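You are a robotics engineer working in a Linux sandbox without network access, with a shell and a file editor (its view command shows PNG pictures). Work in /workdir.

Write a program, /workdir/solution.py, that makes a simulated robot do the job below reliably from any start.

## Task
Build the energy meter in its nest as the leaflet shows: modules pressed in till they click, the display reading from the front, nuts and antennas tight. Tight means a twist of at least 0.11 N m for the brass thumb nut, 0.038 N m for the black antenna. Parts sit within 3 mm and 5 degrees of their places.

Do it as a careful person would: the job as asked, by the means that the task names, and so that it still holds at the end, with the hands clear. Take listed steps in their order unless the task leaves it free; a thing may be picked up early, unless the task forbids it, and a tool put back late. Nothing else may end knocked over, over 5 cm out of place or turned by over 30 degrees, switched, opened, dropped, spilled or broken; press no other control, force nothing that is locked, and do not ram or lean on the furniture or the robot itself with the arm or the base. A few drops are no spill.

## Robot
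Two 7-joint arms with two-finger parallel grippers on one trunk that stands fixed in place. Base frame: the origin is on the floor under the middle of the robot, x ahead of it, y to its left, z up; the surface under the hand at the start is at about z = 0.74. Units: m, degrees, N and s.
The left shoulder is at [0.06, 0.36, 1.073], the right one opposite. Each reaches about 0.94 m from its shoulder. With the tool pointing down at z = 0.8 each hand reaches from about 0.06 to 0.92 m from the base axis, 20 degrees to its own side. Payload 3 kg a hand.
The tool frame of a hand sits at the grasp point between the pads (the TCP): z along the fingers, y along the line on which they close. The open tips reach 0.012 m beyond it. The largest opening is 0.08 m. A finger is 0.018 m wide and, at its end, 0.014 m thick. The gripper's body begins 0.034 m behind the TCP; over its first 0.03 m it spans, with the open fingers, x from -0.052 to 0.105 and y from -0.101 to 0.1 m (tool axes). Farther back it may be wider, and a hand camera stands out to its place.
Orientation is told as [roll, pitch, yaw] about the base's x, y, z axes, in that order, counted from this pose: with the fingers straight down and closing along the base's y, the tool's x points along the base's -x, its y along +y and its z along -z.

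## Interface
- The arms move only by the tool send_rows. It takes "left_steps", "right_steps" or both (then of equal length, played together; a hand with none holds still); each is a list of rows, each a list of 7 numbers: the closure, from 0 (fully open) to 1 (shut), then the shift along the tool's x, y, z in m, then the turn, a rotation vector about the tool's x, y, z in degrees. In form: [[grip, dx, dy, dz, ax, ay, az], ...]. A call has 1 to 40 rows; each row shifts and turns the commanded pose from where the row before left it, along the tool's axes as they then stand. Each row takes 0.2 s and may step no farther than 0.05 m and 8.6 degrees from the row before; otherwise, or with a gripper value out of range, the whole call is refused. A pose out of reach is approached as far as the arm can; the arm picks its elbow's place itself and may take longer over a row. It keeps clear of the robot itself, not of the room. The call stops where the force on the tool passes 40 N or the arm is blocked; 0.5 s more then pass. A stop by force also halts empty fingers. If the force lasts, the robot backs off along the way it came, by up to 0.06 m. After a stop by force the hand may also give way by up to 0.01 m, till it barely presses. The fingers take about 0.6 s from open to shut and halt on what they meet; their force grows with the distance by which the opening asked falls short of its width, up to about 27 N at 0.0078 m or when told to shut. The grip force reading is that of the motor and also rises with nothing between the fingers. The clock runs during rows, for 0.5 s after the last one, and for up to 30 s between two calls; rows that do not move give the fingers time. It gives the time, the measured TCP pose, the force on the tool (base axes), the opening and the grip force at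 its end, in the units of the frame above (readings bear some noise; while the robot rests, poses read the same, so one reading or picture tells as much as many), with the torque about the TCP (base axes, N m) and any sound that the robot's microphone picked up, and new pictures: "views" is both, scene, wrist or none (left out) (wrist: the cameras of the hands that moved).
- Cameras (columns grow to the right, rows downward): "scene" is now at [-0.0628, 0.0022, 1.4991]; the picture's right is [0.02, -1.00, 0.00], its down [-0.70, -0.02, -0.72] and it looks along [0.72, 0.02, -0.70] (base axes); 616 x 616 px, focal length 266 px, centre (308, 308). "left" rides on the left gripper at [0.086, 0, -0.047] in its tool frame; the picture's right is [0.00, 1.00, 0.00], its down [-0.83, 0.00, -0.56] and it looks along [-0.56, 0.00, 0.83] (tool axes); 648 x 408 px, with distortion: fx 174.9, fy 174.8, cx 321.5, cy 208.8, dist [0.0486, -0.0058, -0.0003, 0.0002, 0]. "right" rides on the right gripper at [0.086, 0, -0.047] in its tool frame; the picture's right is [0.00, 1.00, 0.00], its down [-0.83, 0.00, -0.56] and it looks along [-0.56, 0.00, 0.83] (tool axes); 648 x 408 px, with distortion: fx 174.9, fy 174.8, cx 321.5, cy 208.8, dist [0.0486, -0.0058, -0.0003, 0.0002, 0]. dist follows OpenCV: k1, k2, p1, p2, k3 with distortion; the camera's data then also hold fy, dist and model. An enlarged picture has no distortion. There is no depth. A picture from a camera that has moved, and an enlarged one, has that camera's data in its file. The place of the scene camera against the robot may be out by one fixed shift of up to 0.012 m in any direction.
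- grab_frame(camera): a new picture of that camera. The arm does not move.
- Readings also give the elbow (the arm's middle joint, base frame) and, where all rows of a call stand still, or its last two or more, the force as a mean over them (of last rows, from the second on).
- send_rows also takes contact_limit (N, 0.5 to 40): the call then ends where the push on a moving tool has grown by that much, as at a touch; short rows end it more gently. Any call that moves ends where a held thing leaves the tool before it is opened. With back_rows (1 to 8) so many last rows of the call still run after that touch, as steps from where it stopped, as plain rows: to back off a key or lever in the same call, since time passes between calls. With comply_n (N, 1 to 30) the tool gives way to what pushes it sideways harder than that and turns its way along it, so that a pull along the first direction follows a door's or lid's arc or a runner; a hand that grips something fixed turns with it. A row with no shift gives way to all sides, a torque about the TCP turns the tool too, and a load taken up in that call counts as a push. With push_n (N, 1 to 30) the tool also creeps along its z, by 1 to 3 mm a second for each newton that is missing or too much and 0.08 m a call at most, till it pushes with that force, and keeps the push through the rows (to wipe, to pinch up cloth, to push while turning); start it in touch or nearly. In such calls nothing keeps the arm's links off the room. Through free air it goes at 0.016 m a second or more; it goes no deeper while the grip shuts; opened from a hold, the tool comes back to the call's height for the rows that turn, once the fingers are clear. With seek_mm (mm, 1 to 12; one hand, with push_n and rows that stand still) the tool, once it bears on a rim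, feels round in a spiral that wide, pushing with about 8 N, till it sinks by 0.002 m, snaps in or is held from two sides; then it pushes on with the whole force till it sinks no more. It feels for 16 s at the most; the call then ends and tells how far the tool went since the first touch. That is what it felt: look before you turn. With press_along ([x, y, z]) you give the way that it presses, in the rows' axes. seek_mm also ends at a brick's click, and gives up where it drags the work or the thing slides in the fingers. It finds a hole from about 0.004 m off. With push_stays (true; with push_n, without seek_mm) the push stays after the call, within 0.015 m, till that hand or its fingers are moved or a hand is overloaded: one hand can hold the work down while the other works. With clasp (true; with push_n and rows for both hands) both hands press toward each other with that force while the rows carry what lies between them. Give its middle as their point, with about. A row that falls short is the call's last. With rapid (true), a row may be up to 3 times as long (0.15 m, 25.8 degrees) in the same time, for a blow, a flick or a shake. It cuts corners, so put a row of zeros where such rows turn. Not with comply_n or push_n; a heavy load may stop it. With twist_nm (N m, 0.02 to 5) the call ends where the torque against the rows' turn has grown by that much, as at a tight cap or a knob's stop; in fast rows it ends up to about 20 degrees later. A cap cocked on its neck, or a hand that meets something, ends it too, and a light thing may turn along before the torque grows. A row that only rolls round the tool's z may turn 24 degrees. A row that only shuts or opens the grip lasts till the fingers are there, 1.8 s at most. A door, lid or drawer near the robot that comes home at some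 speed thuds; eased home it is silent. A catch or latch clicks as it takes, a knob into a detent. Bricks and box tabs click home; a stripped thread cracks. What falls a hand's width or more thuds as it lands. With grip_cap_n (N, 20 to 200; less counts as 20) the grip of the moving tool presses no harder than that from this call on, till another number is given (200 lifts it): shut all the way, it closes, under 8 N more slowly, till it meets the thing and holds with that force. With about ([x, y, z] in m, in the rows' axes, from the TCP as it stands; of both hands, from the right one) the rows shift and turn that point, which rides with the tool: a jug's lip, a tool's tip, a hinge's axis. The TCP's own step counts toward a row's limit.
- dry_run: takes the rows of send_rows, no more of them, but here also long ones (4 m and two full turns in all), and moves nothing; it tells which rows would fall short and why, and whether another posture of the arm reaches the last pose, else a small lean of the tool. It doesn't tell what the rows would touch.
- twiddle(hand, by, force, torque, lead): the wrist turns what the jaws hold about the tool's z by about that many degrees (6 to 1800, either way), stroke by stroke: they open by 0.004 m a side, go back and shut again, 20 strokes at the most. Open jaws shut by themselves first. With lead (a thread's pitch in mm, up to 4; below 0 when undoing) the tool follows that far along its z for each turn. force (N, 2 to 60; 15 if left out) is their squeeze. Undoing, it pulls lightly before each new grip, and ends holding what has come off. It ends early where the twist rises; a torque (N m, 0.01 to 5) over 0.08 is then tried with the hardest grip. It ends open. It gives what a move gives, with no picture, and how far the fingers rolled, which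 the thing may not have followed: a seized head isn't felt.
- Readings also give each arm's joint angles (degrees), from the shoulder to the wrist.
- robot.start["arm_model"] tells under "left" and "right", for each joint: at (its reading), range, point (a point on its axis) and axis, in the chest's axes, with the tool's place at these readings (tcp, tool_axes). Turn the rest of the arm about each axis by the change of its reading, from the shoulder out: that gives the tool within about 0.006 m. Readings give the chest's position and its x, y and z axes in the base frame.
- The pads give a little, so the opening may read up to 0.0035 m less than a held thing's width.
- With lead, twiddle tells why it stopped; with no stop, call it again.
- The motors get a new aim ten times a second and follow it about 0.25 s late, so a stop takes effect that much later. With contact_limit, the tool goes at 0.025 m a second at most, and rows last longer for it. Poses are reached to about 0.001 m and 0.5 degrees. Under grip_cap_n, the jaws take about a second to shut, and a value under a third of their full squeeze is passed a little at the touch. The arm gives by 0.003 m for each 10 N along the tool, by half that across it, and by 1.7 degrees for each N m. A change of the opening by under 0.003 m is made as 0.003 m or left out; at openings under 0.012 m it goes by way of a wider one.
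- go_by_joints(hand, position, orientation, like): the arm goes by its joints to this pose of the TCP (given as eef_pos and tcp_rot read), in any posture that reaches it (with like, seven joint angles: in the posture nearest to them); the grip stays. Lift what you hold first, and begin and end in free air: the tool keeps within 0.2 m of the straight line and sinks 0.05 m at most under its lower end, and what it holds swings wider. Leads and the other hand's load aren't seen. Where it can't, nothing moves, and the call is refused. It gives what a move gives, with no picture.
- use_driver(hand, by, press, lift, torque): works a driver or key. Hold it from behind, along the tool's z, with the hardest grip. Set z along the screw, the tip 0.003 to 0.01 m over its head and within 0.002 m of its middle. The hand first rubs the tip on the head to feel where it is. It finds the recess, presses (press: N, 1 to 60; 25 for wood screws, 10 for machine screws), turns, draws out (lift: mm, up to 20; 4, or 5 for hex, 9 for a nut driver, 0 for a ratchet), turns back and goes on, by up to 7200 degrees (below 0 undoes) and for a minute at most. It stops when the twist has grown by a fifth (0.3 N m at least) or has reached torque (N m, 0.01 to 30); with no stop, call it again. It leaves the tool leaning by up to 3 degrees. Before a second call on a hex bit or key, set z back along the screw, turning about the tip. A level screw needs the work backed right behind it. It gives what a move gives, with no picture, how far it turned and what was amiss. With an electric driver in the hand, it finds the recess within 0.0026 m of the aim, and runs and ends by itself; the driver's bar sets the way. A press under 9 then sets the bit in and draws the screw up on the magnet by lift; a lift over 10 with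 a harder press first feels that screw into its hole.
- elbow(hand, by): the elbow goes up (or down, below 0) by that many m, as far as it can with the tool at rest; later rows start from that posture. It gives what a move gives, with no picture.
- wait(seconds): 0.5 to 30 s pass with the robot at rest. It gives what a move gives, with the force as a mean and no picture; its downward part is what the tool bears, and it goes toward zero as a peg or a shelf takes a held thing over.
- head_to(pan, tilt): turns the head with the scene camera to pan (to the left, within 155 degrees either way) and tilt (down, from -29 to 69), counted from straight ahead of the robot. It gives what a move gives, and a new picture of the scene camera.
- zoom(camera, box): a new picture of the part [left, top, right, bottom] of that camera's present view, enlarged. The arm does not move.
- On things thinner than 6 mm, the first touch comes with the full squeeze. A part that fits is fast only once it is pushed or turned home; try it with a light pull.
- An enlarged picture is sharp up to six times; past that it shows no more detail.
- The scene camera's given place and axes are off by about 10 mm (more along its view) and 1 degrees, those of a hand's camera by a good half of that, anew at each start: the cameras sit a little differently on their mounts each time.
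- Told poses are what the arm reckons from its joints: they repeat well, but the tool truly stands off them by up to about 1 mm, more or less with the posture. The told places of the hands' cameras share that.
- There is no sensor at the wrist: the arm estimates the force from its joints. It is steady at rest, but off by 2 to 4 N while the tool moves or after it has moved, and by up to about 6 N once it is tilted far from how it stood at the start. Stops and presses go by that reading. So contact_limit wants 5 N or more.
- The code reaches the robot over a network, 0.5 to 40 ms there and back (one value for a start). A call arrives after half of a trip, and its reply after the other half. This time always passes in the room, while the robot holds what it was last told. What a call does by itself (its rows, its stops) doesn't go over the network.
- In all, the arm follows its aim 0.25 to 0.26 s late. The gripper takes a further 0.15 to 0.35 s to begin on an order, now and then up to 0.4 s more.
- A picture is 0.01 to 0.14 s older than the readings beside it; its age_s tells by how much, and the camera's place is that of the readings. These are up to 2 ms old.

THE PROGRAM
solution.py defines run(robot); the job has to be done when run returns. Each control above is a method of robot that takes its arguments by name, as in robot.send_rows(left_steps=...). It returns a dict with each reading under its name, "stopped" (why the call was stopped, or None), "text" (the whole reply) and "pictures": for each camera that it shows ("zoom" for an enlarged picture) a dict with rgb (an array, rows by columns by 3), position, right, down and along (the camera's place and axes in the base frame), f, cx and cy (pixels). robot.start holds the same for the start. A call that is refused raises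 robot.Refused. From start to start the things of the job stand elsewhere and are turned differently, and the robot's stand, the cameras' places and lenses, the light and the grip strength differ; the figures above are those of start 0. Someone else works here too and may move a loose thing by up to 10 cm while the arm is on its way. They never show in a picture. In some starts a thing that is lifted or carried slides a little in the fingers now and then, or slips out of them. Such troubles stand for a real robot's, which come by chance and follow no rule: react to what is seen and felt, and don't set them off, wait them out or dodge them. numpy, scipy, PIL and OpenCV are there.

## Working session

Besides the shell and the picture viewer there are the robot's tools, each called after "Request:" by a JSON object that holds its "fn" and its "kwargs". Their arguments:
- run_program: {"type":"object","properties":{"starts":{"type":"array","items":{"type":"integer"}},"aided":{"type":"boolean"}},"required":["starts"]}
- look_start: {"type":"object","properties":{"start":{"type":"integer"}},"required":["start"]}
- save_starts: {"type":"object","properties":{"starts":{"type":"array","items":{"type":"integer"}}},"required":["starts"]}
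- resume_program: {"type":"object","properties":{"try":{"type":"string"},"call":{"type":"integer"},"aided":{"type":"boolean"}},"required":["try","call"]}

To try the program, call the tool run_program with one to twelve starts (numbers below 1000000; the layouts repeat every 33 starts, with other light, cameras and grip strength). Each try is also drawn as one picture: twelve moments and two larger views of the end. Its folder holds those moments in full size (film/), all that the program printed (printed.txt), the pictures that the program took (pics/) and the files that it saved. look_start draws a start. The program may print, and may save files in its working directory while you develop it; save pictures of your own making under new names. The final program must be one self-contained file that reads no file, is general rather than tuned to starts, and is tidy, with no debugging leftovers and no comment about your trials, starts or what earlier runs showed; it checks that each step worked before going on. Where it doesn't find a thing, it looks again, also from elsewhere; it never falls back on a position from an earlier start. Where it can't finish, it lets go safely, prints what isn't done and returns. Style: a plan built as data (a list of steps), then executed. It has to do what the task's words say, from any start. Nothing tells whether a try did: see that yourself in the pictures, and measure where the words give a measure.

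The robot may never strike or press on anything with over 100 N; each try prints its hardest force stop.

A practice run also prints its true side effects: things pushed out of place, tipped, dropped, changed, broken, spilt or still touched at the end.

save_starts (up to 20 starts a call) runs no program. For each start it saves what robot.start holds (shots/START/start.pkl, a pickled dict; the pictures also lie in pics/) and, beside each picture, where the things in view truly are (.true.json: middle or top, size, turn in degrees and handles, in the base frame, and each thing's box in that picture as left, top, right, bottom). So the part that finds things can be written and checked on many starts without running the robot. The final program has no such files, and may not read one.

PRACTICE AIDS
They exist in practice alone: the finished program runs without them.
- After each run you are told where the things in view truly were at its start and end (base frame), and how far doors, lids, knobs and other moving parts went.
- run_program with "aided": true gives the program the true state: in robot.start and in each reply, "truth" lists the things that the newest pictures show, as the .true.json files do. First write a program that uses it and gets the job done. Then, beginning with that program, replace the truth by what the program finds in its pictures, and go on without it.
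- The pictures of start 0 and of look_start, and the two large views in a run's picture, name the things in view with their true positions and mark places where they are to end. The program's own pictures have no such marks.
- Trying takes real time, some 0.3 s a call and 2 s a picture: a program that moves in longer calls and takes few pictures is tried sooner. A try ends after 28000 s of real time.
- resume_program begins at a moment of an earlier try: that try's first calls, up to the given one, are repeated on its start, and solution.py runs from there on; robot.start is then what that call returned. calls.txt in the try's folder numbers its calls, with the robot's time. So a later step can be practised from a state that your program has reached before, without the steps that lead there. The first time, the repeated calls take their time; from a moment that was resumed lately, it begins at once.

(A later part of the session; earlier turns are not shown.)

```bash
cd /workdir/dev; cat src/30_arm.py src/40_parts.py src/45_bench.py
```

```text
# ---------------------------------------------------------------- the robot

FULL_GAP = 80.0
TIP, PAD_TOP, PAD_HALF = 12.0, -5.4, 8.7
CAMERA_AXES = np.array([[0, -0.8267, -0.5626], [1, 0, 0], [0, -0.5626, 0.8267]])
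CAMERA_AT = np.array([86.0, 0.0, -47.0])

# The hand without its fingers: body, rear box, camera, camera bracket, wrist.
HAND = np.array([box(21, 102, (-56, -33.5)), box(31, 104, (-105, -56)), box((-53, -28), 20, (-110, -45.5)),
                 shift(89, 0, -68) @ turn("y", -32) @ box(12.7, 14, 12.7), box((20, 95), 15, (-105, -72)),
                 box(52, 52, (-260, -100))])

# The finger on the tool's +y side, with y counted from its pad: its solid, and the edges that the hand's camera sees.
FINGER = np.array([box(PAD_HALF, (0, 14.4), (PAD_TOP, TIP)), shift(0, 16, -13) @ turn("x", 30) @ box(10.3, 3.8, 8.5),
                   box(10.5, (16, 26), (-35, -20))])
FINGER_EDGES = np.array([
    [(-8.59, 8.2, -5.52), (-8.54, 0.3, -5.33)], [(-8.5, 8.1, -5.7), (8.5, 8.09, -5.67)],
    [(8.67, 9.5, -5.2), (8.69, 9.55, 9.0)], [(7.19, 9.9, 11.29), (7.08, 1.0, 11.16)],
    [(8.7, 14.49, -5.3), (8.44, 14.48, 8.4)], [(8.72, 15.69, -5.4), (10.08, 24.04, -20.05)],
    [(-9.12, 8.04, -5.64), (-10.33, 16.45, -20.21)],
])


def fingers(gap):
    return np.concatenate([turn("z", a) @ shift(0, gap / 2, 0) @ FINGER for a in (0, 180)])


def finger_edges(gap):
    return np.vstack([line(*(ends + [0, gap / 2, 0]) * [1, side, 1], 14) for ends in FINGER_EDGES for side in (1, -1)])


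def camera_pose(picture):
    """The camera's pose as the robot tells it."""
    pose = shift(*np.asarray(picture["position"]) * 1000)
    u, _, vt = np.linalg.svd(np.array([picture[k] for k in ("right", "down", "along")], float).T)
    pose[:3, :3] = u @ vt
    return pose


class Camera:
    """A camera that takes enlarged pictures, with its mounting error and its colour cast taken out."""

    def __init__(self, robot, name):
        self.robot, self.name = robot, name
        self.lens = robot.start["pictures"][name]
        self.size = np.array(self.lens["rgb"].shape[1::-1])
        self.error = np.eye(4)
        self.gain = np.full(3, 1 / 255, np.float32)

    def frame(self, told, points):
        """The corners of the part of the whole picture that shows the points, from that told pose."""
        q = apply(inv(told @ self.error), points)
        flat = q[:, :2] / np.maximum(q[:, 2:], 5.0)
        k1, k2 = self.lens.get("dist", (0, 0))[:2]
        r2 = np.minimum((flat ** 2).sum(1, keepdims=True), 5.0)
        pixels = flat * (1 + k1 * r2 + k2 * r2 ** 2) * self.lens["f"] + [self.lens["cx"], self.lens["cy"]]
        return pixels.min(0), pixels.max(0)

    def zoom(self, low, high):
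        """The told pose of the camera, and a picture of that part of its view."""
        least = self.size / 13
        half, middle = np.maximum((high - low) / 2, least), np.clip((low + high) / 2, least, self.size - least)
        part = np.r_[np.maximum(middle - half, 0), np.minimum(middle + half, self.size)]
        picture = self.robot.zoom(camera=self.name, box=np.round(part, 1).tolist())["pictures"]["zoom"]
        told = camera_pose(picture)
        centre = np.array([picture["cx"], picture["cy"]]) - 0.5
        return told, View(picture["rgb"].astype(np.float32) * self.gain, told @ self.error, picture["f"], centre)

    def balance(self, view, points, true_colour):
        """Set the colours right by points that mostly show a known colour."""
        self.gain = self.gain * np.float32(true_colour / np.median(sample(view.rgb, view.pixels(points[view.shows(points)])), axis=0))


class Arm:
    """One arm: its motions, its gripper and its camera."""

    def __init__(self, robot, name):
        self.robot, self.name = robot, name
        self.side = 1 if name == "left" else -1
        chest = np.array(robot.start["chest position"]) * 1000
        self.shoulder = chest + np.array(robot.start["arm_model"][name]["point"][0]) * 1000
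        self.park = tool_pose((380, self.side * 480, 1000))
        self.camera = Camera(robot, name)
        self.offsets = []
        self.opening = FULL_GAP
        self.read(robot.start)
        self.aim = self.pose.copy()

    def read(self, reply):
        self.reply = reply
        self.pose = shift(*np.array(reply[self.name + "_eef_pos"]) * 1000)
        self.pose[:3, :3] = Rotation.from_euler("xyz", reply[self.name + "_tcp_rot"], degrees=True).as_matrix() @ DOWN[:3, :3]
        self.gap = reply[self.name + "_finger_gap"] * 1000
        self.force = np.array(reply[self.name + "_contact_force"])
        return reply

    @property
    def parked(self):
        return apart(self.aim, self.park)[0] < 20

    def strain(self, poses):
        """How near each pose of the tool is to the limits of the arm with its elbow up: 0 at ease, over 1 out of reach."""
        def dot(a, b):
            return (a * b).sum(-1, keepdims=True)

        z = poses[:, :3, 2]
        flange = poses[:, :3, 3] - 207 * z - self.shoulder
        forearm = unit(unit(flange * [1, 1, 0]) - 0.45 * UP)
        for _ in range(5):
            out = unit(forearm - z * dot(forearm, z))
            wrist = flange - 88 * out
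            span = np.clip(np.sqrt(dot(wrist, wrist)), 100, 719)
            dip = np.arccos((span ** 2 + 392.8 ** 2 - 326.6 ** 2) / (2 * span * 392.8)) + np.radians(12.1)
            across = unit(np.cross(UP, wrist))
            forearm = unit(wrist) * np.cos(dip) + np.cross(across, unit(wrist)) * np.sin(dip)
        bend, twist = np.degrees(np.arccos(np.clip([dot(forearm, z), dot(np.cross(out, z), across)], -1, 1)))
        roll = self.side * np.degrees(np.arctan2(dot(out, poses[:, :3, 1]), -dot(out, poses[:, :3, 0])))
        crowding = np.linalg.norm(poses[:, :2, 3] - self.park[:2, 3] * [1, -1], axis=1, keepdims=True)
        limits = [(400 - crowding) / 150, (span - 670) / 38, (360 - span) / 90, (32 - bend) / 20, (twist - 70) / 45,
                  (45 - np.abs(wrap(roll + 135))) / 22]
        return np.maximum(np.max(limits, axis=0)[:, 0], 0)

    def unwound(self, pose):
        """The tool's angles, the yaw counted so that turning between two of them keeps within the wrist's range."""
        angles = tool_angles(pose)
        out = pose[:3, 3] - self.shoulder
        middle = np.degrees(np.arctan2(out[1], out[0])) - 45 * self.side
        angles[0] = middle + wrap(angles[0] - middle)
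        return angles

    def between(self, a, b, step):
        """Poses from a to b that speed up and slow down, step apart at the most."""
        first, last = (np.r_[pose[:3, 3], self.unwound(pose)] for pose in (a, b))
        rows = max(np.linalg.norm((last - first)[:3]) / step, np.abs(last - first)[3:].sum() / 8.0)
        if rows <= 1:
            return [b]
        index = np.arange(int(np.ceil(rows)) + 2)
        speed = np.minimum((np.minimum(index, index[::-1]) + 0.5) / 2, 1.0)
        return [tool_pose(x[:3], *x[3:]) for x in first + np.outer(np.cumsum(speed) / speed.sum(), last - first)]

    def play(self, poses, **options):
        """Send the poses as rows; the reply tells why they stopped, if they did."""
        closure = float(np.clip(1 - self.opening / FULL_GAP, 0, 1))
        for first in range(0, len(poses), 40):
            rows = []
            for pose in poses[first:first + 40]:
                step = inv(self.aim) @ pose
                rows.append([closure, *np.round(step[:3, 3] / 1000, 6).tolist(), *np.round(rotvec(step), 4).tolist()])
                self.aim = pose
            self.read(self.robot.send_rows(**{self.name + "_steps": rows}, **options))
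            if self.reply["stopped"]:
                break
        distance, turned = apart(self.aim, self.pose)
        if self.reply["stopped"] or "push_n" in options or "comply_n" in options or distance > 4 or turned > 2:
            self.aim = self.pose.copy()
        return self.reply

    def go(self, *goals, step=45.0):
        """Move through free air by way of the goals."""
        for way in (goals, goals[-1:]):
            if self.play([pose for a, b in zip((self.aim, *way), way) for pose in self.between(a, b, step)])["stopped"]:
                raise Trouble(f"the {self.name} arm was stopped: {self.reply['stopped']}")
            distance, turned = apart(self.pose, goals[-1])
            if distance < 4 and turned < 2:
                return
            if distance > 20:
                break
        raise Trouble(f"the {self.name} arm fell short")

    def feel(self, goal, limit, step=4.0):
        """Move slowly till the goal is reached or the push grows by limit newtons; whether something was touched."""
        return bool(self.play(self.between(self.aim, goal, step), contact_limit=limit)["stopped"])

    def settle(self):
        """Rest a moment, and bring the reckoning of the commanded pose closer to the measured one."""
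        self.read(self.robot.wait(seconds=0.5))
        miss = np.r_[self.pose[:3, 3] - self.aim[:3, 3], rotvec(self.pose @ inv(self.aim))]
        self.aim = nudged(self.aim, 0.4 * miss)

    def grip(self, opening, rows=1, **options):
        self.opening = opening
        return self.play([self.aim] * rows, **options)

    def mount(self):
        """The pose of the camera in the tool's frame, as the robot tells it."""
        pose = shift(*(np.mean(self.offsets, axis=0) if self.offsets else CAMERA_AT))
        pose[:3, :3] = CAMERA_AXES
        return pose

    def look(self, points):
        """An enlarged picture of the points, from where the arm rests."""
        told, view = self.camera.zoom(*self.camera.frame(self.pose @ self.mount(), points))
        self.offsets.append(apply(inv(self.pose), told[:3, 3]))
        view.tool = told @ inv(self.mount())
        view.screen = view.tool @ fingers(self.gap)
        return view

    def calibrate(self):
        """Find how the camera sits on its mount, from the edges of the fingers at two openings."""
        views, edges = [], []
        for opening in (FULL_GAP, 24.0):
            self.grip(opening, rows=5)
            self.settle()
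            view = self.look(corners(self.pose @ box(20, opening / 2 + 26, (-25, 19))))
            views.append(View(view.rgb, np.eye(4), view.f, view.centre))
            edges.append(finger_edges((opening + self.gap) / 2))
        edges = {id(view): placed(inv(self.mount()), some) for view, some in zip(views, edges)}
        shifts = np.array(list(itertools.product(np.arange(-15, 15.1, 1.5), repeat=3)))
        support = sum(edge_support(view, edges[id(view)][::3] + np.c_[shifts, 0 * shifts][:, None]) for view in views)
        fit = fit_pose(views, lambda view, _: edges[id(view)], np.eye(4), [10, 10, 10, 1, 1, 1], (2, 1.5, 1, 0.6, 0.4, 0.3),
                       start=shift(*shifts[support.argmax()]))
        if fit.share < 0.55:
            raise Trouble(f"the {self.name} camera does not see the fingers")
        self.camera.error = inv(fit.pose)


# ---------------------------------------------------------------- the parts
# A board's frame lies in the middle of its top face with x toward the terminal or the antenna sockets.
# A small part's frame lies in its middle with z up; on the meter, its x runs along the boards.

@dataclass(eq=False)
class Kind:
    """What a part looks like, how it may lie, and where the fingers may take it.

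    colours pairs a colour with points at which it shows. rests are the turns in which the part lies on a level
    surface, alike those that leave it as it is, guises those that only the mark on its top tells apart. A grip for
    fitting it is a point on its top, the width there along y, and how far the finger tips reach below that point.
    """
    name: str
    solid: np.ndarray
    edges: object
    colours: list
    rests: list
    alike: list
    grips: list
    round: bool = False
    flat: bool = False
    mark: np.ndarray = None
    guises: list = field(default_factory=lambda: LEVEL)

    @cached_property
    def hull(self):
        return corners(self.solid)

    @cached_property
    def radius(self):
        return np.linalg.norm(self.hull, axis=1).max()


def colour(hue=(0, 360), saturation=(0, 1), value=(0, 9)):
    """The test for a colour in a picture that is balanced so that the bare table is a grey of about 0.6."""
    return lambda hsv: np.all((hsv >= [hue[0], saturation[0], value[0]]) & (hsv <= [hue[1], saturation[1], value[1]]), axis=-1)


GREEN = colour((95, 150), (0.45, 1), (0.08, 9))
PURPLE = colour((245, 300), (0.4, 1), (0.08, 9))
ORANGE = colour((15, 45), (0.5, 1), (0.25, 9))
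BLUE = colour((198, 232), (0.64, 1), (0.12, 9))
BRASS = colour((32, 75), (0.35, 1), (0.1, 9))
BROWN = colour((10, 48), (0.2, 1), (0.06, 0.55))
BLACK = colour(value=(0, 0.2))
WHITE = colour(saturation=(0, 0.25), value=(0.3, 9))

LEVEL = [np.eye(4)]
HALF_TURNS = [turn("z", a) for a in (0, 180)]
FOUR_WAYS = [*HALF_TURNS, turn("x", 180), turn("y", 180)]
MARK_GRAIN = 0.125
SPINS = [turn("z", a) for a in range(0, 360, 15)]
STUDS = [(-80, 21), (-80, -21), (50, 21), (50, -21)]
POSTS = [(78, 18), (78, -18)]


def spots(x, y, z):
    return np.array(list(itertools.product(*(np.atleast_1d(v) for v in (x, y, z)))), float)


def board_edges(sockets, eye):
    out = [oblong((0, 0, 0), 90, 28, 16, 0.06)]
    out += [arc((*stud, 0), radius, 14) for stud in STUDS for radius in (5.3, 3.0)]
    for x, half_x, half_y in sockets:
        out += [walls((x, 0), (half_x + 2.2, half_y + 2.2), 0, 3.6, eye, count=5),
                walls((x, 0), (half_x + 0.5, half_y + 0.5), 0, 3.6, eye, inside=True, count=5)]
    return np.vstack(out)


def power_edges(eye):
    return np.vstack([board_edges([(-54, 11, 17), (-22, 7, 10), (2, 7, 10), (26, 7, 10)], eye),
                      block((73, 0, 7.5), (9, 20, 7.5), eye)])


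def logic_edges(eye):
    return np.vstack([board_edges([(-48, 20, 13), (22, 15, 11)], eye), rim((-10, 0, 10.7), 6.3, eye, near=False),
                      *(flanks(post, 3.1, 4, 9, eye, 4) for post in POSTS)])


def cover_edges(eye):
    return np.vstack([oblong((0, 0, 0), 73, 28, 16, 0.06), oblong((-33, 0, 0), 18, 11), oblong((21.25, 10.65, 0), 30, 6.05),
                      *(arc((x, y, 0), 3.1, 14) for x, y, _ in spots((-65, 65), (-21, 21), 0))])


def antenna_edges(eye):
    return np.vstack([flanks((0, 0), 5.9, -29, -15, eye, 5), flanks((0, 0), 5.3, -11, 33, eye, 12),
                      rim((0, 0, -38), 5.7, eye, near=True), rim((0, 0, -30.2), 5.9, eye, near=True),
                      rim((0, 0, 36), 4.6, eye, near=False, half=1.0)])


def nest_edges(eye):
    out = [oblong((0, 0, 0), 96, 33, 16)]
    for stud in STUDS:
        out += [flanks(stud, 2.5, 10, 43, eye), flanks(stud, 2.5, 48, 55, eye, 3), rim((*stud, 4.4), 5.3, eye, near=True, count=6), arc((*stud, 57), 1.4, 6)]
    return np.vstack(out)


def nut_edges(eye):
    return np.vstack([flanks((0, 0), 9.3, -4, 4.5, eye), arc((0, 0, 6.5), 8.6, 20), arc((0, 0, 6.5), 2.8, 14),
                      rim((0, 0, -4.5), 9, eye, near=True)])


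def stencil(half, lines=(), frame=None):
    """The mark on a face of these half sizes: lines of text, each with its x and y range, or an embossed oblong."""
    ink = np.zeros(np.rint(2 * np.array(half[::-1]) / MARK_GRAIN).astype(int), np.float32)

    def pixel(x, y):
        return round((half[0] + x) / MARK_GRAIN), round((half[1] - y) / MARK_GRAIN)

    for text, x, y in lines:
        sheet = cv2.putText(np.zeros((90, 500), np.uint8), text, (9, 60), cv2.FONT_HERSHEY_SIMPLEX, 2, 1, 7)
        left, top, width, height = cv2.boundingRect(sheet)
        (a, b), (c, d) = pixel(x[0], y[1]), pixel(x[1], y[0])
        ink[b:d, a:c] = cv2.resize(sheet[top:top + height, left:left + width].astype(np.float32), (c - a, d - b))
    if frame:
        cv2.rectangle(ink, pixel(-frame[0], frame[1]), pixel(frame[0], -frame[1]), 1, 2)
    return cv2.GaussianBlur(ink, (0, 0), 2)


def module(name, half, colours, mark, face=None, rounding=0.5, alike=LEVEL, guises=FOUR_WAYS):
    """A block that is pressed into a socket; face gives the half sizes of an oblong on its top."""
    def edges(eye):
        lines = [oblong((0, 0, half[2]), *face, 6)] if face and eye[2] > half[2] else []
        return np.vstack([block(np.zeros(3), half, eye, rounding), *lines])
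    grips = [((0, 0, half[2]), 2 * half[1], bite) for bite in (8.5, 7, 5.5)]
    return Kind(name, np.array([box(*half)]), edges, colours, [*LEVEL, turn("y", 90), turn("x", 90)], alike, grips,
                mark=mark, guises=guises)


def turned(name, radius, half, bites, edges, colours, alike=SPINS):
    return Kind(name, np.array([box(radius, radius, half)]), edges, colours, [*LEVEL, turn("y", 90)],
                alike, [((0, 0, half), 2 * radius, bite) for bite in bites], round=True)


def board(name, solid, edges, colours, grips):
    return Kind(name, np.array(solid), edges, colours, LEVEL, LEVEL, grips, flat=True)


BARE = spots((-70, -35, 0, 35, 60), (-24, 24), 0)
POWER = board("power board", [box(90, 28, (-1.6, 0)), box((-67.2, 35.2), 12.2, (0, 3.8)), box((-67.2, -40.8), 19.2, (0, 3.8)),
                              box((64, 82), 20, (0, 15))],
              power_edges, [(GREEN, BARE), (ORANGE, spots((67, 79), (-15, 0, 15), 15))],
              [((x, 0, 0), 56, bite) for bite in (4.2, 2.8) for x in (-15, 5, -35)] + [((73, 0, 15), 40, 10)])
LOGIC = board("logic board", [box(90, 28, (-1.6, 0)), box((-70.2, 39.2), 15.2, (0, 3.8)), box((-16.3, -3.7), 6.3, (0, 10.7)),
                              box((73.5, 82.5), 22.5, (0, 9.5))],
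              logic_edges, [(PURPLE, BARE), (BRASS, spots(78, (-18, 18), (3, 6))), (BLACK, spots((-12, -8), (-3, 3), 8))],
              [((x, 0, 0), 56, bite) for bite in (4.2, 2.8) for x in (-15, 5, -35)] + [((-10, 0, 10.7), 12.6, 8)])
COVER = board("cover", [box(73, 28, (-18, 0))], cover_edges,
              [(WHITE, spots((-58, -12, 25, 58), (-22, 22), 0)), (colour((200, 240), (0.35, 1)), spots((-7, 49.5), (6, 10, 15), 0))],
              [((x, 0, 0), 56, 7) for x in (0, 20, -20)])
SUPPLY = module("supply module", (11, 17, 8), [(BLACK, spots((-7, 0, 7), (-12, 12), (-4, 6)))],
                stencil((8.5, 5.5), [("Haldruk", (-7.4, 7.4), (0.1, 3.1)), ("5 V 3 W", (-7.4, 7.4), (-3.7, -0.8))]))
TRANSFORMER = module("transformer", (7, 10, 9.5), [(BLUE, spots((-5, 5), (-7, 0, 7), (-7, 0, 7)))], stencil((5.3, 8.3), frame=(4.5, 7.5)),
                     rounding=0.9, alike=HALF_TURNS, guises=[turn("x", a) for a in (0, 180, 90, 270)])
DISPLAY = module("display", (20, 13, 6.5), [(WHITE, spots((-18, 0, 18), (-11, 11), (-4, 6)))],
                 stencil((15.5, 8.6), [("00000.0", (-14.4, 14.4), (-0.2, 5.6)), ("kWh", (3.7, 14.4), (-7.9, -4))]), face=(17, 9.9))
RADIO = module("radio module", (15, 11, 6.2), [(lambda hsv: BROWN(hsv) | WHITE(hsv), spots((-11, 0, 11), (-7, 7), (-4, 4))),
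                                                (BROWN, spots((-12, 12), (-8, 8), -4))],
               stencil((9.5, 5), [("Ionbury", (-7.7, 7.7), (-0.1, 3.8)), ("RM-24", (-6.3, 6.3), (-3.9, -1))]), face=(12.5, 8.5))
SPACER = turned("spacer", 6, 12, (13, 10), lambda eye: tube(6, 2.9, 12, eye), [(WHITE, spots((-3, 3), (-3, 3), (-9, -4, 1)))],
                [*SPINS, *(pose @ turn("y", 180) for pose in SPINS)])
NUT = turned("thumb nut", 9, 6.5, (9.5, 7.5), nut_edges, [(BRASS, spots((-5, 5), (-5, 5), (-4, 0, 5)))])
ANTENNA = turned("antenna", 5.9, 38, (18,), antenna_edges, [(BLACK, spots((-2, 2), (-2, 2), (-20, -5, 10, 25))), (BRASS, spots((-3, 3), (-3, 3), -37))])
NEST = board("nest", [box(104, 41, (-9, 0)), *(shift(*stud, 0) @ box(2.5, 2.5, (0, 57)) for stud in STUDS)], nest_edges,
             [(WHITE, spots((-60, -20, 20), (-15, 15), 0))], [])


# ---------------------------------------------------------------- the bench
# The bench's frame lies on the table under the middle of the nest, with x toward the leaflet and y to the left.

TABLE_HEIGHT = 740.0
MAT = box((-123, 135), 349, (0, 8))
MAT_COLOUR = np.array([0.27, 0.415, 0.58])
ON_MAT = spots(np.arange(-110, 121, 10), np.arange(-330, 331, 10), 8)
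NEST_ON_BENCH = shift(0, 0, 17) @ turn("z", -90)
FIXTURES = np.array([
    box(600, 900, (-50, 0)), MAT,
    *(shift(-34, -160 - 48 * k, 8) @ box(2, 2, (0, 9)) for k in range(4)),  # pegs for the spacers
    *(shift(-85, -155 - 52 * k, 8) @ box(2, 2, (0, 6)) for k in range(4)),  # pegs for the nuts
    *(shift(x, y, 8) @ box(20, 4, (0, 9)) for x, y, _ in spots((5, 90), (190, 270), 0)),  # rails for the boards
    box((-147, 350), (-700, -389), (0, 81)), box((-110, 330), (-700, -420), (0, 145)),  # bin, and what is heaped in it
    box((-150, 320), (390, 700), (0, 70)),  # tray
])
LEAFLET_ON_BENCH = shift(176, 0, 0) @ turn("y", 27)
LEAFLET = np.array([box((0, 90), 209, (0, 305)), turn("y", -27) @ box((3, 195), 209, (0, 5))])
OPEN_TABLE = np.array([box((-395, 340), 389, 999), box((-395, -148), 520, 999)])


def within(solid, point):
    return bool((np.abs(np.linalg.inv(solid) @ np.r_[point, 1])[..., :3].max(-1) <= 1).any())


def bench_edges(eye):
    nest = placed(NEST_ON_BENCH, nest_edges(apply(inv(NEST_ON_BENCH), eye)))
    return np.vstack([oblong((6, 0, 8), 129, 349, 40, 0.04), nest])


def floor_at(bench, point):
    """The point of the table or the mat that lies under a point."""
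    x, y, _ = apply(inv(bench), point)
    return apply(bench, (x, y, 8 if within(MAT, (x, y, 4)) else 0))
```

```bash
cd /workdir/dev; cat src/50_finding.py src/60_planning.py
```

```text
# ---------------------------------------------------------------- finding things in pictures

def seen_edges(edges):
    """The edges of a shape as fit_pose asks for them."""
    return lambda view, pose: edges(apply(inv(pose), view.eye))


def resting(kind, attitude, floor):
    """The pose of a part that is turned so and touches the floor under its origin."""
    pose = attitude.copy()
    pose[:3, 3] = floor - UP * (kind.hull @ attitude[2, :3]).min()
    return pose


def squared(kind, pose):
    """The pose of a lying round part, spun about its axis so that its y is level; any other pose as it is."""
    if not kind.round or abs(pose[2, 2]) > 0.95:
        return pose
    return pose @ turn("z", np.degrees(np.arctan2(pose[2, 1], pose[2, 0])))


class Matcher:
    """Slides a part's outline and colours over a picture, up to reach mm from a place."""

    def __init__(self, kind, view, centre, reach):
        self.kind, self.grain = kind, max(0.6, kind.radius / 36)
        self.step = np.degrees(2.5 * self.grain / kind.radius)
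        self.patch = view.aimed_at(centre, reach + 1.3 * kind.radius + 6, self.grain)
        self.slack = int(reach / self.grain)
        self.hsv = cv2.cvtColor(self.patch.rgb, cv2.COLOR_RGB2HSV)
        self.tints = [test(self.hsv) for test, _ in kind.colours]

    @cached_property
    def windows(self):
        layers = np.concatenate([edge_maps(self.patch), self.tints], dtype=np.float32)
        return np.lib.stride_tricks.sliding_window_view(layers, 2 * (2 * self.slack + 1,), (1, 2))

    def gather(self, layer, pixels):
        column, row = np.clip(np.rint(pixels).astype(int) - self.slack, 0, self.windows.shape[1] - 1).T
        return self.windows[layer, row, column].mean(0)

    def match(self, pose):
        """The best place for a part that is turned so and lies that high."""
        patch = self.patch
        pixels, normals = edge_normals(patch, placed(pose, self.kind.edges(apply(inv(pose), patch.eye))))
        score = self.gather(np.rint(np.arctan2(normals[:, 1], normals[:, 0]) * 8 / np.pi).astype(int) % 8, pixels)
        tint = [self.gather(8 + i, patch.pixels(apply(pose, points))) for i, (_, points) in enumerate(self.kind.colours)]
        score = score * (0.15 + 0.85 * tint[0]) * (0.5 + 0.5 * np.mean(tint, axis=0))
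        row, column = np.unravel_index(score.argmax(), score.shape)
        found = pose.copy()
        found[:3, 3] = patch.at_height(patch.pixels(pose[:3, 3]) + [column - self.slack, row - self.slack], pose[2, 3])
        return Fit(found, float(score.max()))

    def level(self, floor):
        """The best match for each way in which the part can rest on a level floor."""
        kind, out = self.kind, []
        for rest in kind.rests:
            period = 1 if kind.round and rest[2, 2] > 0.9 else 360 if kind.round or kind.flat else 180
            poses = [resting(kind, turn("z", yaw) @ rest, floor) for yaw in np.arange(0, period, 1.5 * self.step)]
            for pose in poses:
                pose[:3, 3] = self.patch.at_height(self.patch.centre, pose[2, 3])
            out.append(best(map(self.match, poses)))
        return out

    def tilted(self, fit):
        """Improve a match by tipping and lifting the part."""
        steps = np.array(list(itertools.product((0,), (0,), *4 * [(-1, 0, 1)]))) * [0, 0, 0.06 * self.kind.radius, 1.5, 1.5, 1]
        for size in (1, 1, 0.5):
            fit = best(self.match(nudged(fit.pose, size * step * np.repeat([1, self.step], 3))) for step in steps)
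        return fit


def best(fits):
    return max(fits, key=lambda fit: fit.share)


def mosaic(views):
    """One picture made of several that a camera took from one place."""
    f = max(view.f for view in views)
    flat = np.vstack([(np.array([(0, 0), view.rgb.shape[1::-1]]) - view.centre) / view.f for view in views])
    width, height = (np.ptp(flat, axis=0) * f).astype(int)
    out = View(np.zeros((height, width, 3), np.float32), views[0].pose, f, -flat.min(0) * f)
    for view in views:
        scale = f / view.f
        warp = np.c_[scale * np.eye(2), out.centre - scale * view.centre]
        cv2.warpAffine(view.rgb, warp, (width, height), out.rgb, cv2.INTER_LINEAR, cv2.BORDER_TRANSPARENT)
    return out


def blobs(view, height):
    """Points at that height where the picture differs from what lies round about, the plainest first."""
    middle = view.at_height(np.array(view.rgb.shape[1::-1]) / 2, height)
    shrink = min(0.8 / view.scale(middle), 1.0)
    small = cv2.resize(np.clip(view.tones * 14, 0, 255).astype(np.uint8), None, fx=shrink, fy=shrink, interpolation=cv2.INTER_AREA)
    odd = cv2.GaussianBlur(np.linalg.norm(small.astype(np.float32) - cv2.medianBlur(small, 41), axis=2), (0, 0), 3)
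    rows, columns = np.nonzero((odd == ndimage.maximum_filter(odd, 9)) & (odd > 5))
    order = np.argsort(-odd[rows, columns])
    return view.at_height((np.c_[columns, rows][order] + 0.5) / shrink, height)


def detect(kind, view, bench, places, known):
    """The parts of a kind that the picture shows near the places, the likeliest first; known is a solid of other things."""
    found, tried = [], np.empty((0, 3))
    reach = 1.1 * kind.radius + 2 if kind is not ANTENNA else 25
    for place in places[~hidden(places, view.eye, known)]:
        if within(bench @ OPEN_TABLE, place) and np.all(np.linalg.norm(tried - place, axis=1) > 0.5 * reach):
            tried = np.vstack([tried, place])
            matcher = Matcher(kind, view, place, reach)
            if all(tint.sum() * matcher.grain ** 2 > area for tint, area in zip(matcher.tints, (0.3 * kind.radius ** 2, 12))):
                fit = best(matcher.level(floor_at(bench, place)))
                if fit.share > 0.2:
                    found.append(best(Matcher(kind, view, fit.pose[:3, 3], 0.2 * kind.radius + 3).level(floor_at(bench, fit.pose[:3, 3]))))
    out = []
    for fit in sorted(found, key=lambda fit: -fit.share):
        if kind.flat and not out:
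            fit = Matcher(kind, view, fit.pose[:3, 3], 20).tilted(fit)
        if not hidden(fit.pose[None, :3, 3], view.eye, known)[0]:
            out.append(fit)
            known = np.concatenate([known, fit.pose @ kind.solid])
    return out


def grounded(kind, pose, eye, bench):
    """The pose slid along the ray from the eye till the part touches the table or the mat."""
    ray = pose[:3, 3] - eye
    points = apply(squared(kind, pose), 0.96 * kind.hull)
    return shift(*ray * min((point - floor_at(bench, point))[2] for point in points) / -ray[2]) @ pose


def locate(kind, view, bench, place, reach):
    """The pose of a loose part that lies within reach mm of a place in a close picture."""
    first = best(Matcher(kind, view, place, reach).level(floor_at(bench, place)))
    matcher = Matcher(kind, view, first.pose[:3, 3], 0.2 * kind.radius + 3)

    def fitted(pose, tilt):
        for reaches in (matcher.grain * np.array([2.5, 1.5, 1]), (0.7, 0.5, 0.4)):
            if tilt and not kind.flat:
                pose = grounded(kind, pose, view.eye, bench)
            spread = [9, 9, 9 if kind.flat else 0.6, tilt + 0.05, tilt + 0.05, 9]
            fit = fit_pose([view], seen_edges(kind.edges), pose, spread, reaches)
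            pose = fit.pose
        return Fit(pose, fit.share * matcher.match(pose).share * (0.75 if tilt and not kind.flat else 1))

    options = [Fit(first.pose, 0)]
    for level in (0, 8):
        for fit in matcher.level(bench[:3, 3] + level * UP):
            under = [floor_at(bench, fit.pose[:3, 3] + aside)[2] - bench[2, 3] for aside in spots((-5, 5), (-5, 5), 0)]
            if fit.share > 0.4 * first.share and np.isclose(under, level, atol=2).any():
                options += [fitted(fit.pose, 0), fitted(matcher.tilted(fit).pose, 8)]
                if kind is TRANSFORMER and abs(fit.pose[2, 0]) > 0.9:
                    options += [fitted(pose @ turn("x", 90), tilt) for pose, tilt in [(fit.pose, 0), (options[-1].pose, 8)]]
    return best(options)


def refine(kind, view, pose):
    """The pose of a loose part, improved by one more picture."""
    tilt = 0.05 if np.abs(pose[2, :3]).max() > np.cos(np.radians(0.5)) else 2
    return fit_pose([view], seen_edges(kind.edges), pose, [1, 1, 0.7, tilt, tilt, 3], (2.5, 1.5, 1, 0.7, 0.5))


def leaflet_offset(view, bench):
    """How far to the left the leaflet stands, from its white margins."""
    offsets = np.arange(-90, 91, 2.0)

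    def brightness(y):
        points = apply(bench @ LEAFLET_ON_BENCH, spots(0, offsets + y, np.arange(10, 150, 10)))
        return np.median(sample(view.tones, view.pixels(points)).mean(1).reshape(len(offsets), -1), axis=1)

    return offsets[np.argmax(sum(brightness(204 * side) - brightness(212 * side) for side in (-1, 1)))]


def mark_match(kind, view, pose):
    """How well the picture shows the mark on the top of a part that lies so, and how squarely it looks at that top."""
    top = pose @ shift(0, 0, kind.hull[:, 2].max())
    height, width = np.array(kind.mark.shape) + 12
    x, y = np.meshgrid(np.arange(width) - width / 2, height / 2 - np.arange(height))
    points = apply(top, np.stack([x, y, 0 * x], -1) * MARK_GRAIN)
    facing = unit(view.eye - top[:3, 3]) @ top[:3, 2] * view.shows(points[::8, ::8].reshape(-1, 3)).mean() ** 2
    face = cv2.GaussianBlur(sample(view.tones, view.pixels(points)).mean(2), (0, 0), 1)
    ink = cv2.GaussianBlur(np.abs(face - ndimage.median_filter(face, footprint=np.indices((33, 33)).sum(0) % 5 == 0)), (0, 0), 2)
    return cv2.matchTemplate(ink, kind.mark, cv2.TM_CCOEFF_NORMED).max(), facing


# ---------------------------------------------------------------- planning grasps and moves

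ROOM = 3.2  # between an open finger and the part that it is about to take
FACES = [np.eye(4), turn("y", 90), turn("y", -90), turn("x", 90), turn("x", -90), turn("y", 180)]


@dataclass
class Grasps:
    """Ways to hold a kind of part: the tool's poses in its frame, their widths and costs, and which suit fitting it."""
    poses: np.ndarray
    widths: np.ndarray
    costs: np.ndarray
    straight: np.ndarray


@cache
def grasps_for(kind):
    rows = [(shift(*top) @ DOWN @ half_turn @ shift(0, 0, bite - TIP), width, 0.1 * rank, True)
            for rank, (top, width, bite) in enumerate(kind.grips) for half_turn in HALF_TURNS]
    for frame in [] if kind.flat else [np.eye(4), turn("x", 90)] + [turn("z", 90)] * (not kind.round):
        half = np.abs(apply(inv(frame), kind.hull)).max(0)
        line_contact = kind.round and frame[2, 2] > 0.5
        face = spots(np.arange(-1, 1.1) if line_contact else np.arange(0.5 - half[0], half[0]), 0, np.arange(0.5 - half[2], half[2]))
        leans = np.add.outer((0, 90, 180, 270), (0, 12, -12, 24, -24, 35, -35, 40, -40)).ravel()
        anchors = spots((-6, -3, 0, 3, 6), 0, np.arange(-3, 4) * max(3.0, half[2] / 3.5))
        for lean, anchor in itertools.product(leans if half[1] < 25 else (), anchors):
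            pose = shift(*anchor) @ turn("y", lean) @ DOWN @ shift(0, 0, -7)
            x, _, z = apply(inv(pose), face).T
            hold = np.sum((np.abs(x) < PAD_HALF - 0.5) & (z > PAD_TOP) & (z < TIP - 1)) / (33 if line_contact else 140)
            if hold > 0.36 and z.min() > -28 and anchor @ pose[:3, 2] < 1:
                cost = 0.1 + 0.8 * max(1 - hold, 0) + 0.02 * abs(x.mean()) + 0.3 * (kind.round and not line_contact)
                rows += [(half_turn @ frame @ pose if frame[2, 2] > 0.5 else frame @ half_turn @ pose, 2 * half[1], cost, False)
                         for half_turn in HALF_TURNS]
    return Grasps(*map(np.array, zip(*rows)))


def hand_costs(arms, tools, gaps, obstacles):
    """What it costs each arm to have its tool at each pose with the fingers that far open; infinite where it can't."""
    costs = np.full((len(arms), len(tools)), np.inf)
    usable = np.flatnonzero((tools[:, 2, 2] < -np.cos(np.radians(57))) & (np.abs(tools[:, 2, 1]) < 0.56))
    strain = np.array([arm.strain(tools[usable]) for arm in arms])
    usable, strain = usable[strain.min(0) < 1], strain[:, strain.min(0) < 1]
    room = np.zeros(len(usable))
    for gap in np.unique(gaps[usable]):
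        some = gaps[usable] == gap
        room[some] = clearance(tools[usable[some], None] @ fingers(gap), obstacles) - 0.9
    clear = room > 0
    room[clear] = np.minimum(room[clear], (clearance(tools[usable[clear], None] @ HAND, obstacles) - 2) / 2)
    cost = 0.5 * strain ** 2 + 0.5 * np.exp(-np.abs(room) / 1.5) + 0.5 * (1 + tools[usable, 2, 2]) + tools[usable, 2, 1] ** 2
    costs[:, usable] = np.where((strain < 1) & (room > 0), cost, np.inf)
    return costs


@dataclass
class Move:
    """A part is taken by an arm whose tool stands at grasp in the part's frame, and brought to the goal."""
    arm: Arm
    grasp: np.ndarray
    width: float
    goal: np.ndarray
    last: bool
    cost: float


def plan_move(arms, kind, pose, target, fitting, stages, obstacles):
    """The first move of the cheapest way to bring a part to its target; on the way it may be set down at stages.

    For fitting, the last move must hold the part straight from above.
    """
    grasps = grasps_for(kind)

    def costs(poses, only=slice(None)):
        tools = np.array(poses)[:, None] @ grasps.poses[only]
        gaps = np.broadcast_to(grasps.widths[only] + 2 * ROOM, tools.shape[:2]).ravel()
        out = np.full((len(poses), len(arms), len(grasps.poses)), np.inf)
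        out[..., only] = hand_costs(arms, tools.reshape(-1, 4, 4), gaps, obstacles).reshape(len(arms), len(poses), -1).swapaxes(0, 1)
        return out

    def cheapest(start_costs, goals, goal_costs, last):
        total = start_costs.min(0) + grasps.costs + goal_costs.min(0) + 1
        a, g = np.unravel_index(total.argmin(), total.shape)
        variant = inv(pose) @ starts[start_costs[:, a, g].argmin()]
        goal = goals[goal_costs[:, a, g].argmin()] @ inv(variant)
        return Move(arms[a], variant @ grasps.poses[g], grasps.widths[g], goal, last, total[a, g])

    starts, targets = [squared(kind, pose) @ alike for alike in kind.alike], [target @ alike for alike in kind.alike]
    start_costs, target_costs = costs(starts), costs(targets, grasps.straight if fitting else slice(None))
    start_costs += 0.15 * np.array([arm.parked for arm in arms])[:, None]
    moves = [cheapest(start_costs, targets, target_costs, True)]
    for floor in stages:
        if min(move.cost for move in moves) < (2.8 if len(moves) == 1 else 3 + len(moves) / 2):
            break
        faces = LEVEL if kind.flat else [face for face in FACES if not kind.round or abs(face[2, 1]) < 0.5]
        stops = [resting(kind, turn("z", yaw) @ face, floor) for face in faces for yaw in range(0, 360, 30)]
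        stop_costs, onward = costs(stops), target_costs.min(0)
        for _ in range(3):
            rest = (stop_costs + grasps.costs + onward).min(axis=(1, 2))[:, None, None] + 1
            onward = np.minimum(onward, (stop_costs + rest).min(0))
        moves.append(cheapest(start_costs, stops, stop_costs + rest, False))
    move = min(moves, key=lambda move: move.cost)
    if move.cost == np.inf:
        raise Trouble(f"no hand gets at the {kind.name}")
    return move


def raised(pose, height):
    return shift(0, 0, height) @ pose


def route(arm, goal, solid, obstacles):
    """A low way up, across and down to the goal that is within reach, and on which the hand with this solid keeps well clear."""
    start, ways = arm.aim, []
    inward = unit((arm.shoulder - (start + goal)[:3, 3] / 2) * [1, 1, 0])
    for pull in (0, 50, 110, 180, -70):
        for height in np.arange(min(start[2, 3], goal[2, 3]), 1100, 15):
            way = [raised(pose, max(height - pose[2, 3], 0)) for pose in (start, goal)]
            if pull:
                poses = arm.between(*way, 20)
                way.insert(1, shift(*pull * inward) @ poses[(len(poses) - 1) // 2])
            poses = np.array([way[0], *(pose for a, b in itertools.pairwise(way) for pose in arm.between(a, b, 20))])
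            if clearance(poses[:, None] @ solid, obstacles).min() > 14:
                strain = arm.strain(poses)
                ways.append((strain.max(), [b for a, b in itertools.pairwise([start, *way, goal]) if max(apart(a, b)) > 0.1]))
                if strain.max() < max(0.85, strain[0] + 0.05, strain[-1] + 0.05):
                    return ways[-1][1]
                break
    if not ways:
        raise Trouble(f"the {arm.name} arm has no clear way")
    return min(ways, key=lambda way: way[0])[1]


def viewpoint(arms, point, distance, yaw, slant, obstacles):
    """An arm and a pose from which its camera sees the point, with about that yaw and that far from straight down."""
    options = spots(np.arange(-180, 180, 20), (0, -15, -30, 15), (5, 20, 35))
    tools = np.array([tool_pose((0, 0, 0), yaw + swing, pitch) for swing, pitch, _ in options])
    rays = tools[:, :3, 2] * np.cos(np.radians(options[:, 2:])) - tools[:, :3, 0] * np.sin(np.radians(options[:, 2:]))
    tools[:, :3, 3] = point - distance * rays - tools[:, :3, :3] @ CAMERA_AT
    solid = np.concatenate([HAND, fingers(30), fingers(FULL_GAP)])
    blocked = [hidden(point[None], point - distance * ray, obstacles)[0] for ray in rays]
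    cost = np.abs(options[:, 0]) / 60 + np.abs(options[:, 1]) / 60 + np.abs(np.degrees(np.arccos(-rays[:, 2])) - slant) / 20
    cost = np.where(clearance(tools[:, None] @ solid, obstacles) > 15, cost + 3 * np.array(blocked), np.inf)
    strain = np.array([arm.strain(tools) for arm in arms])
    cost = np.where(strain < 0.9, cost + strain + 2 * np.arange(len(arms))[:, None], np.inf)
    a, i = np.unravel_index(cost.argmin(), cost.shape)
    if cost[a, i] < np.inf:
        return arms[a], tools[i]
    if distance > 350:
        raise Trouble("no hand's camera gets a view of the place")
    return viewpoint(arms, point, 1.25 * distance, yaw, slant, obstacles)
```

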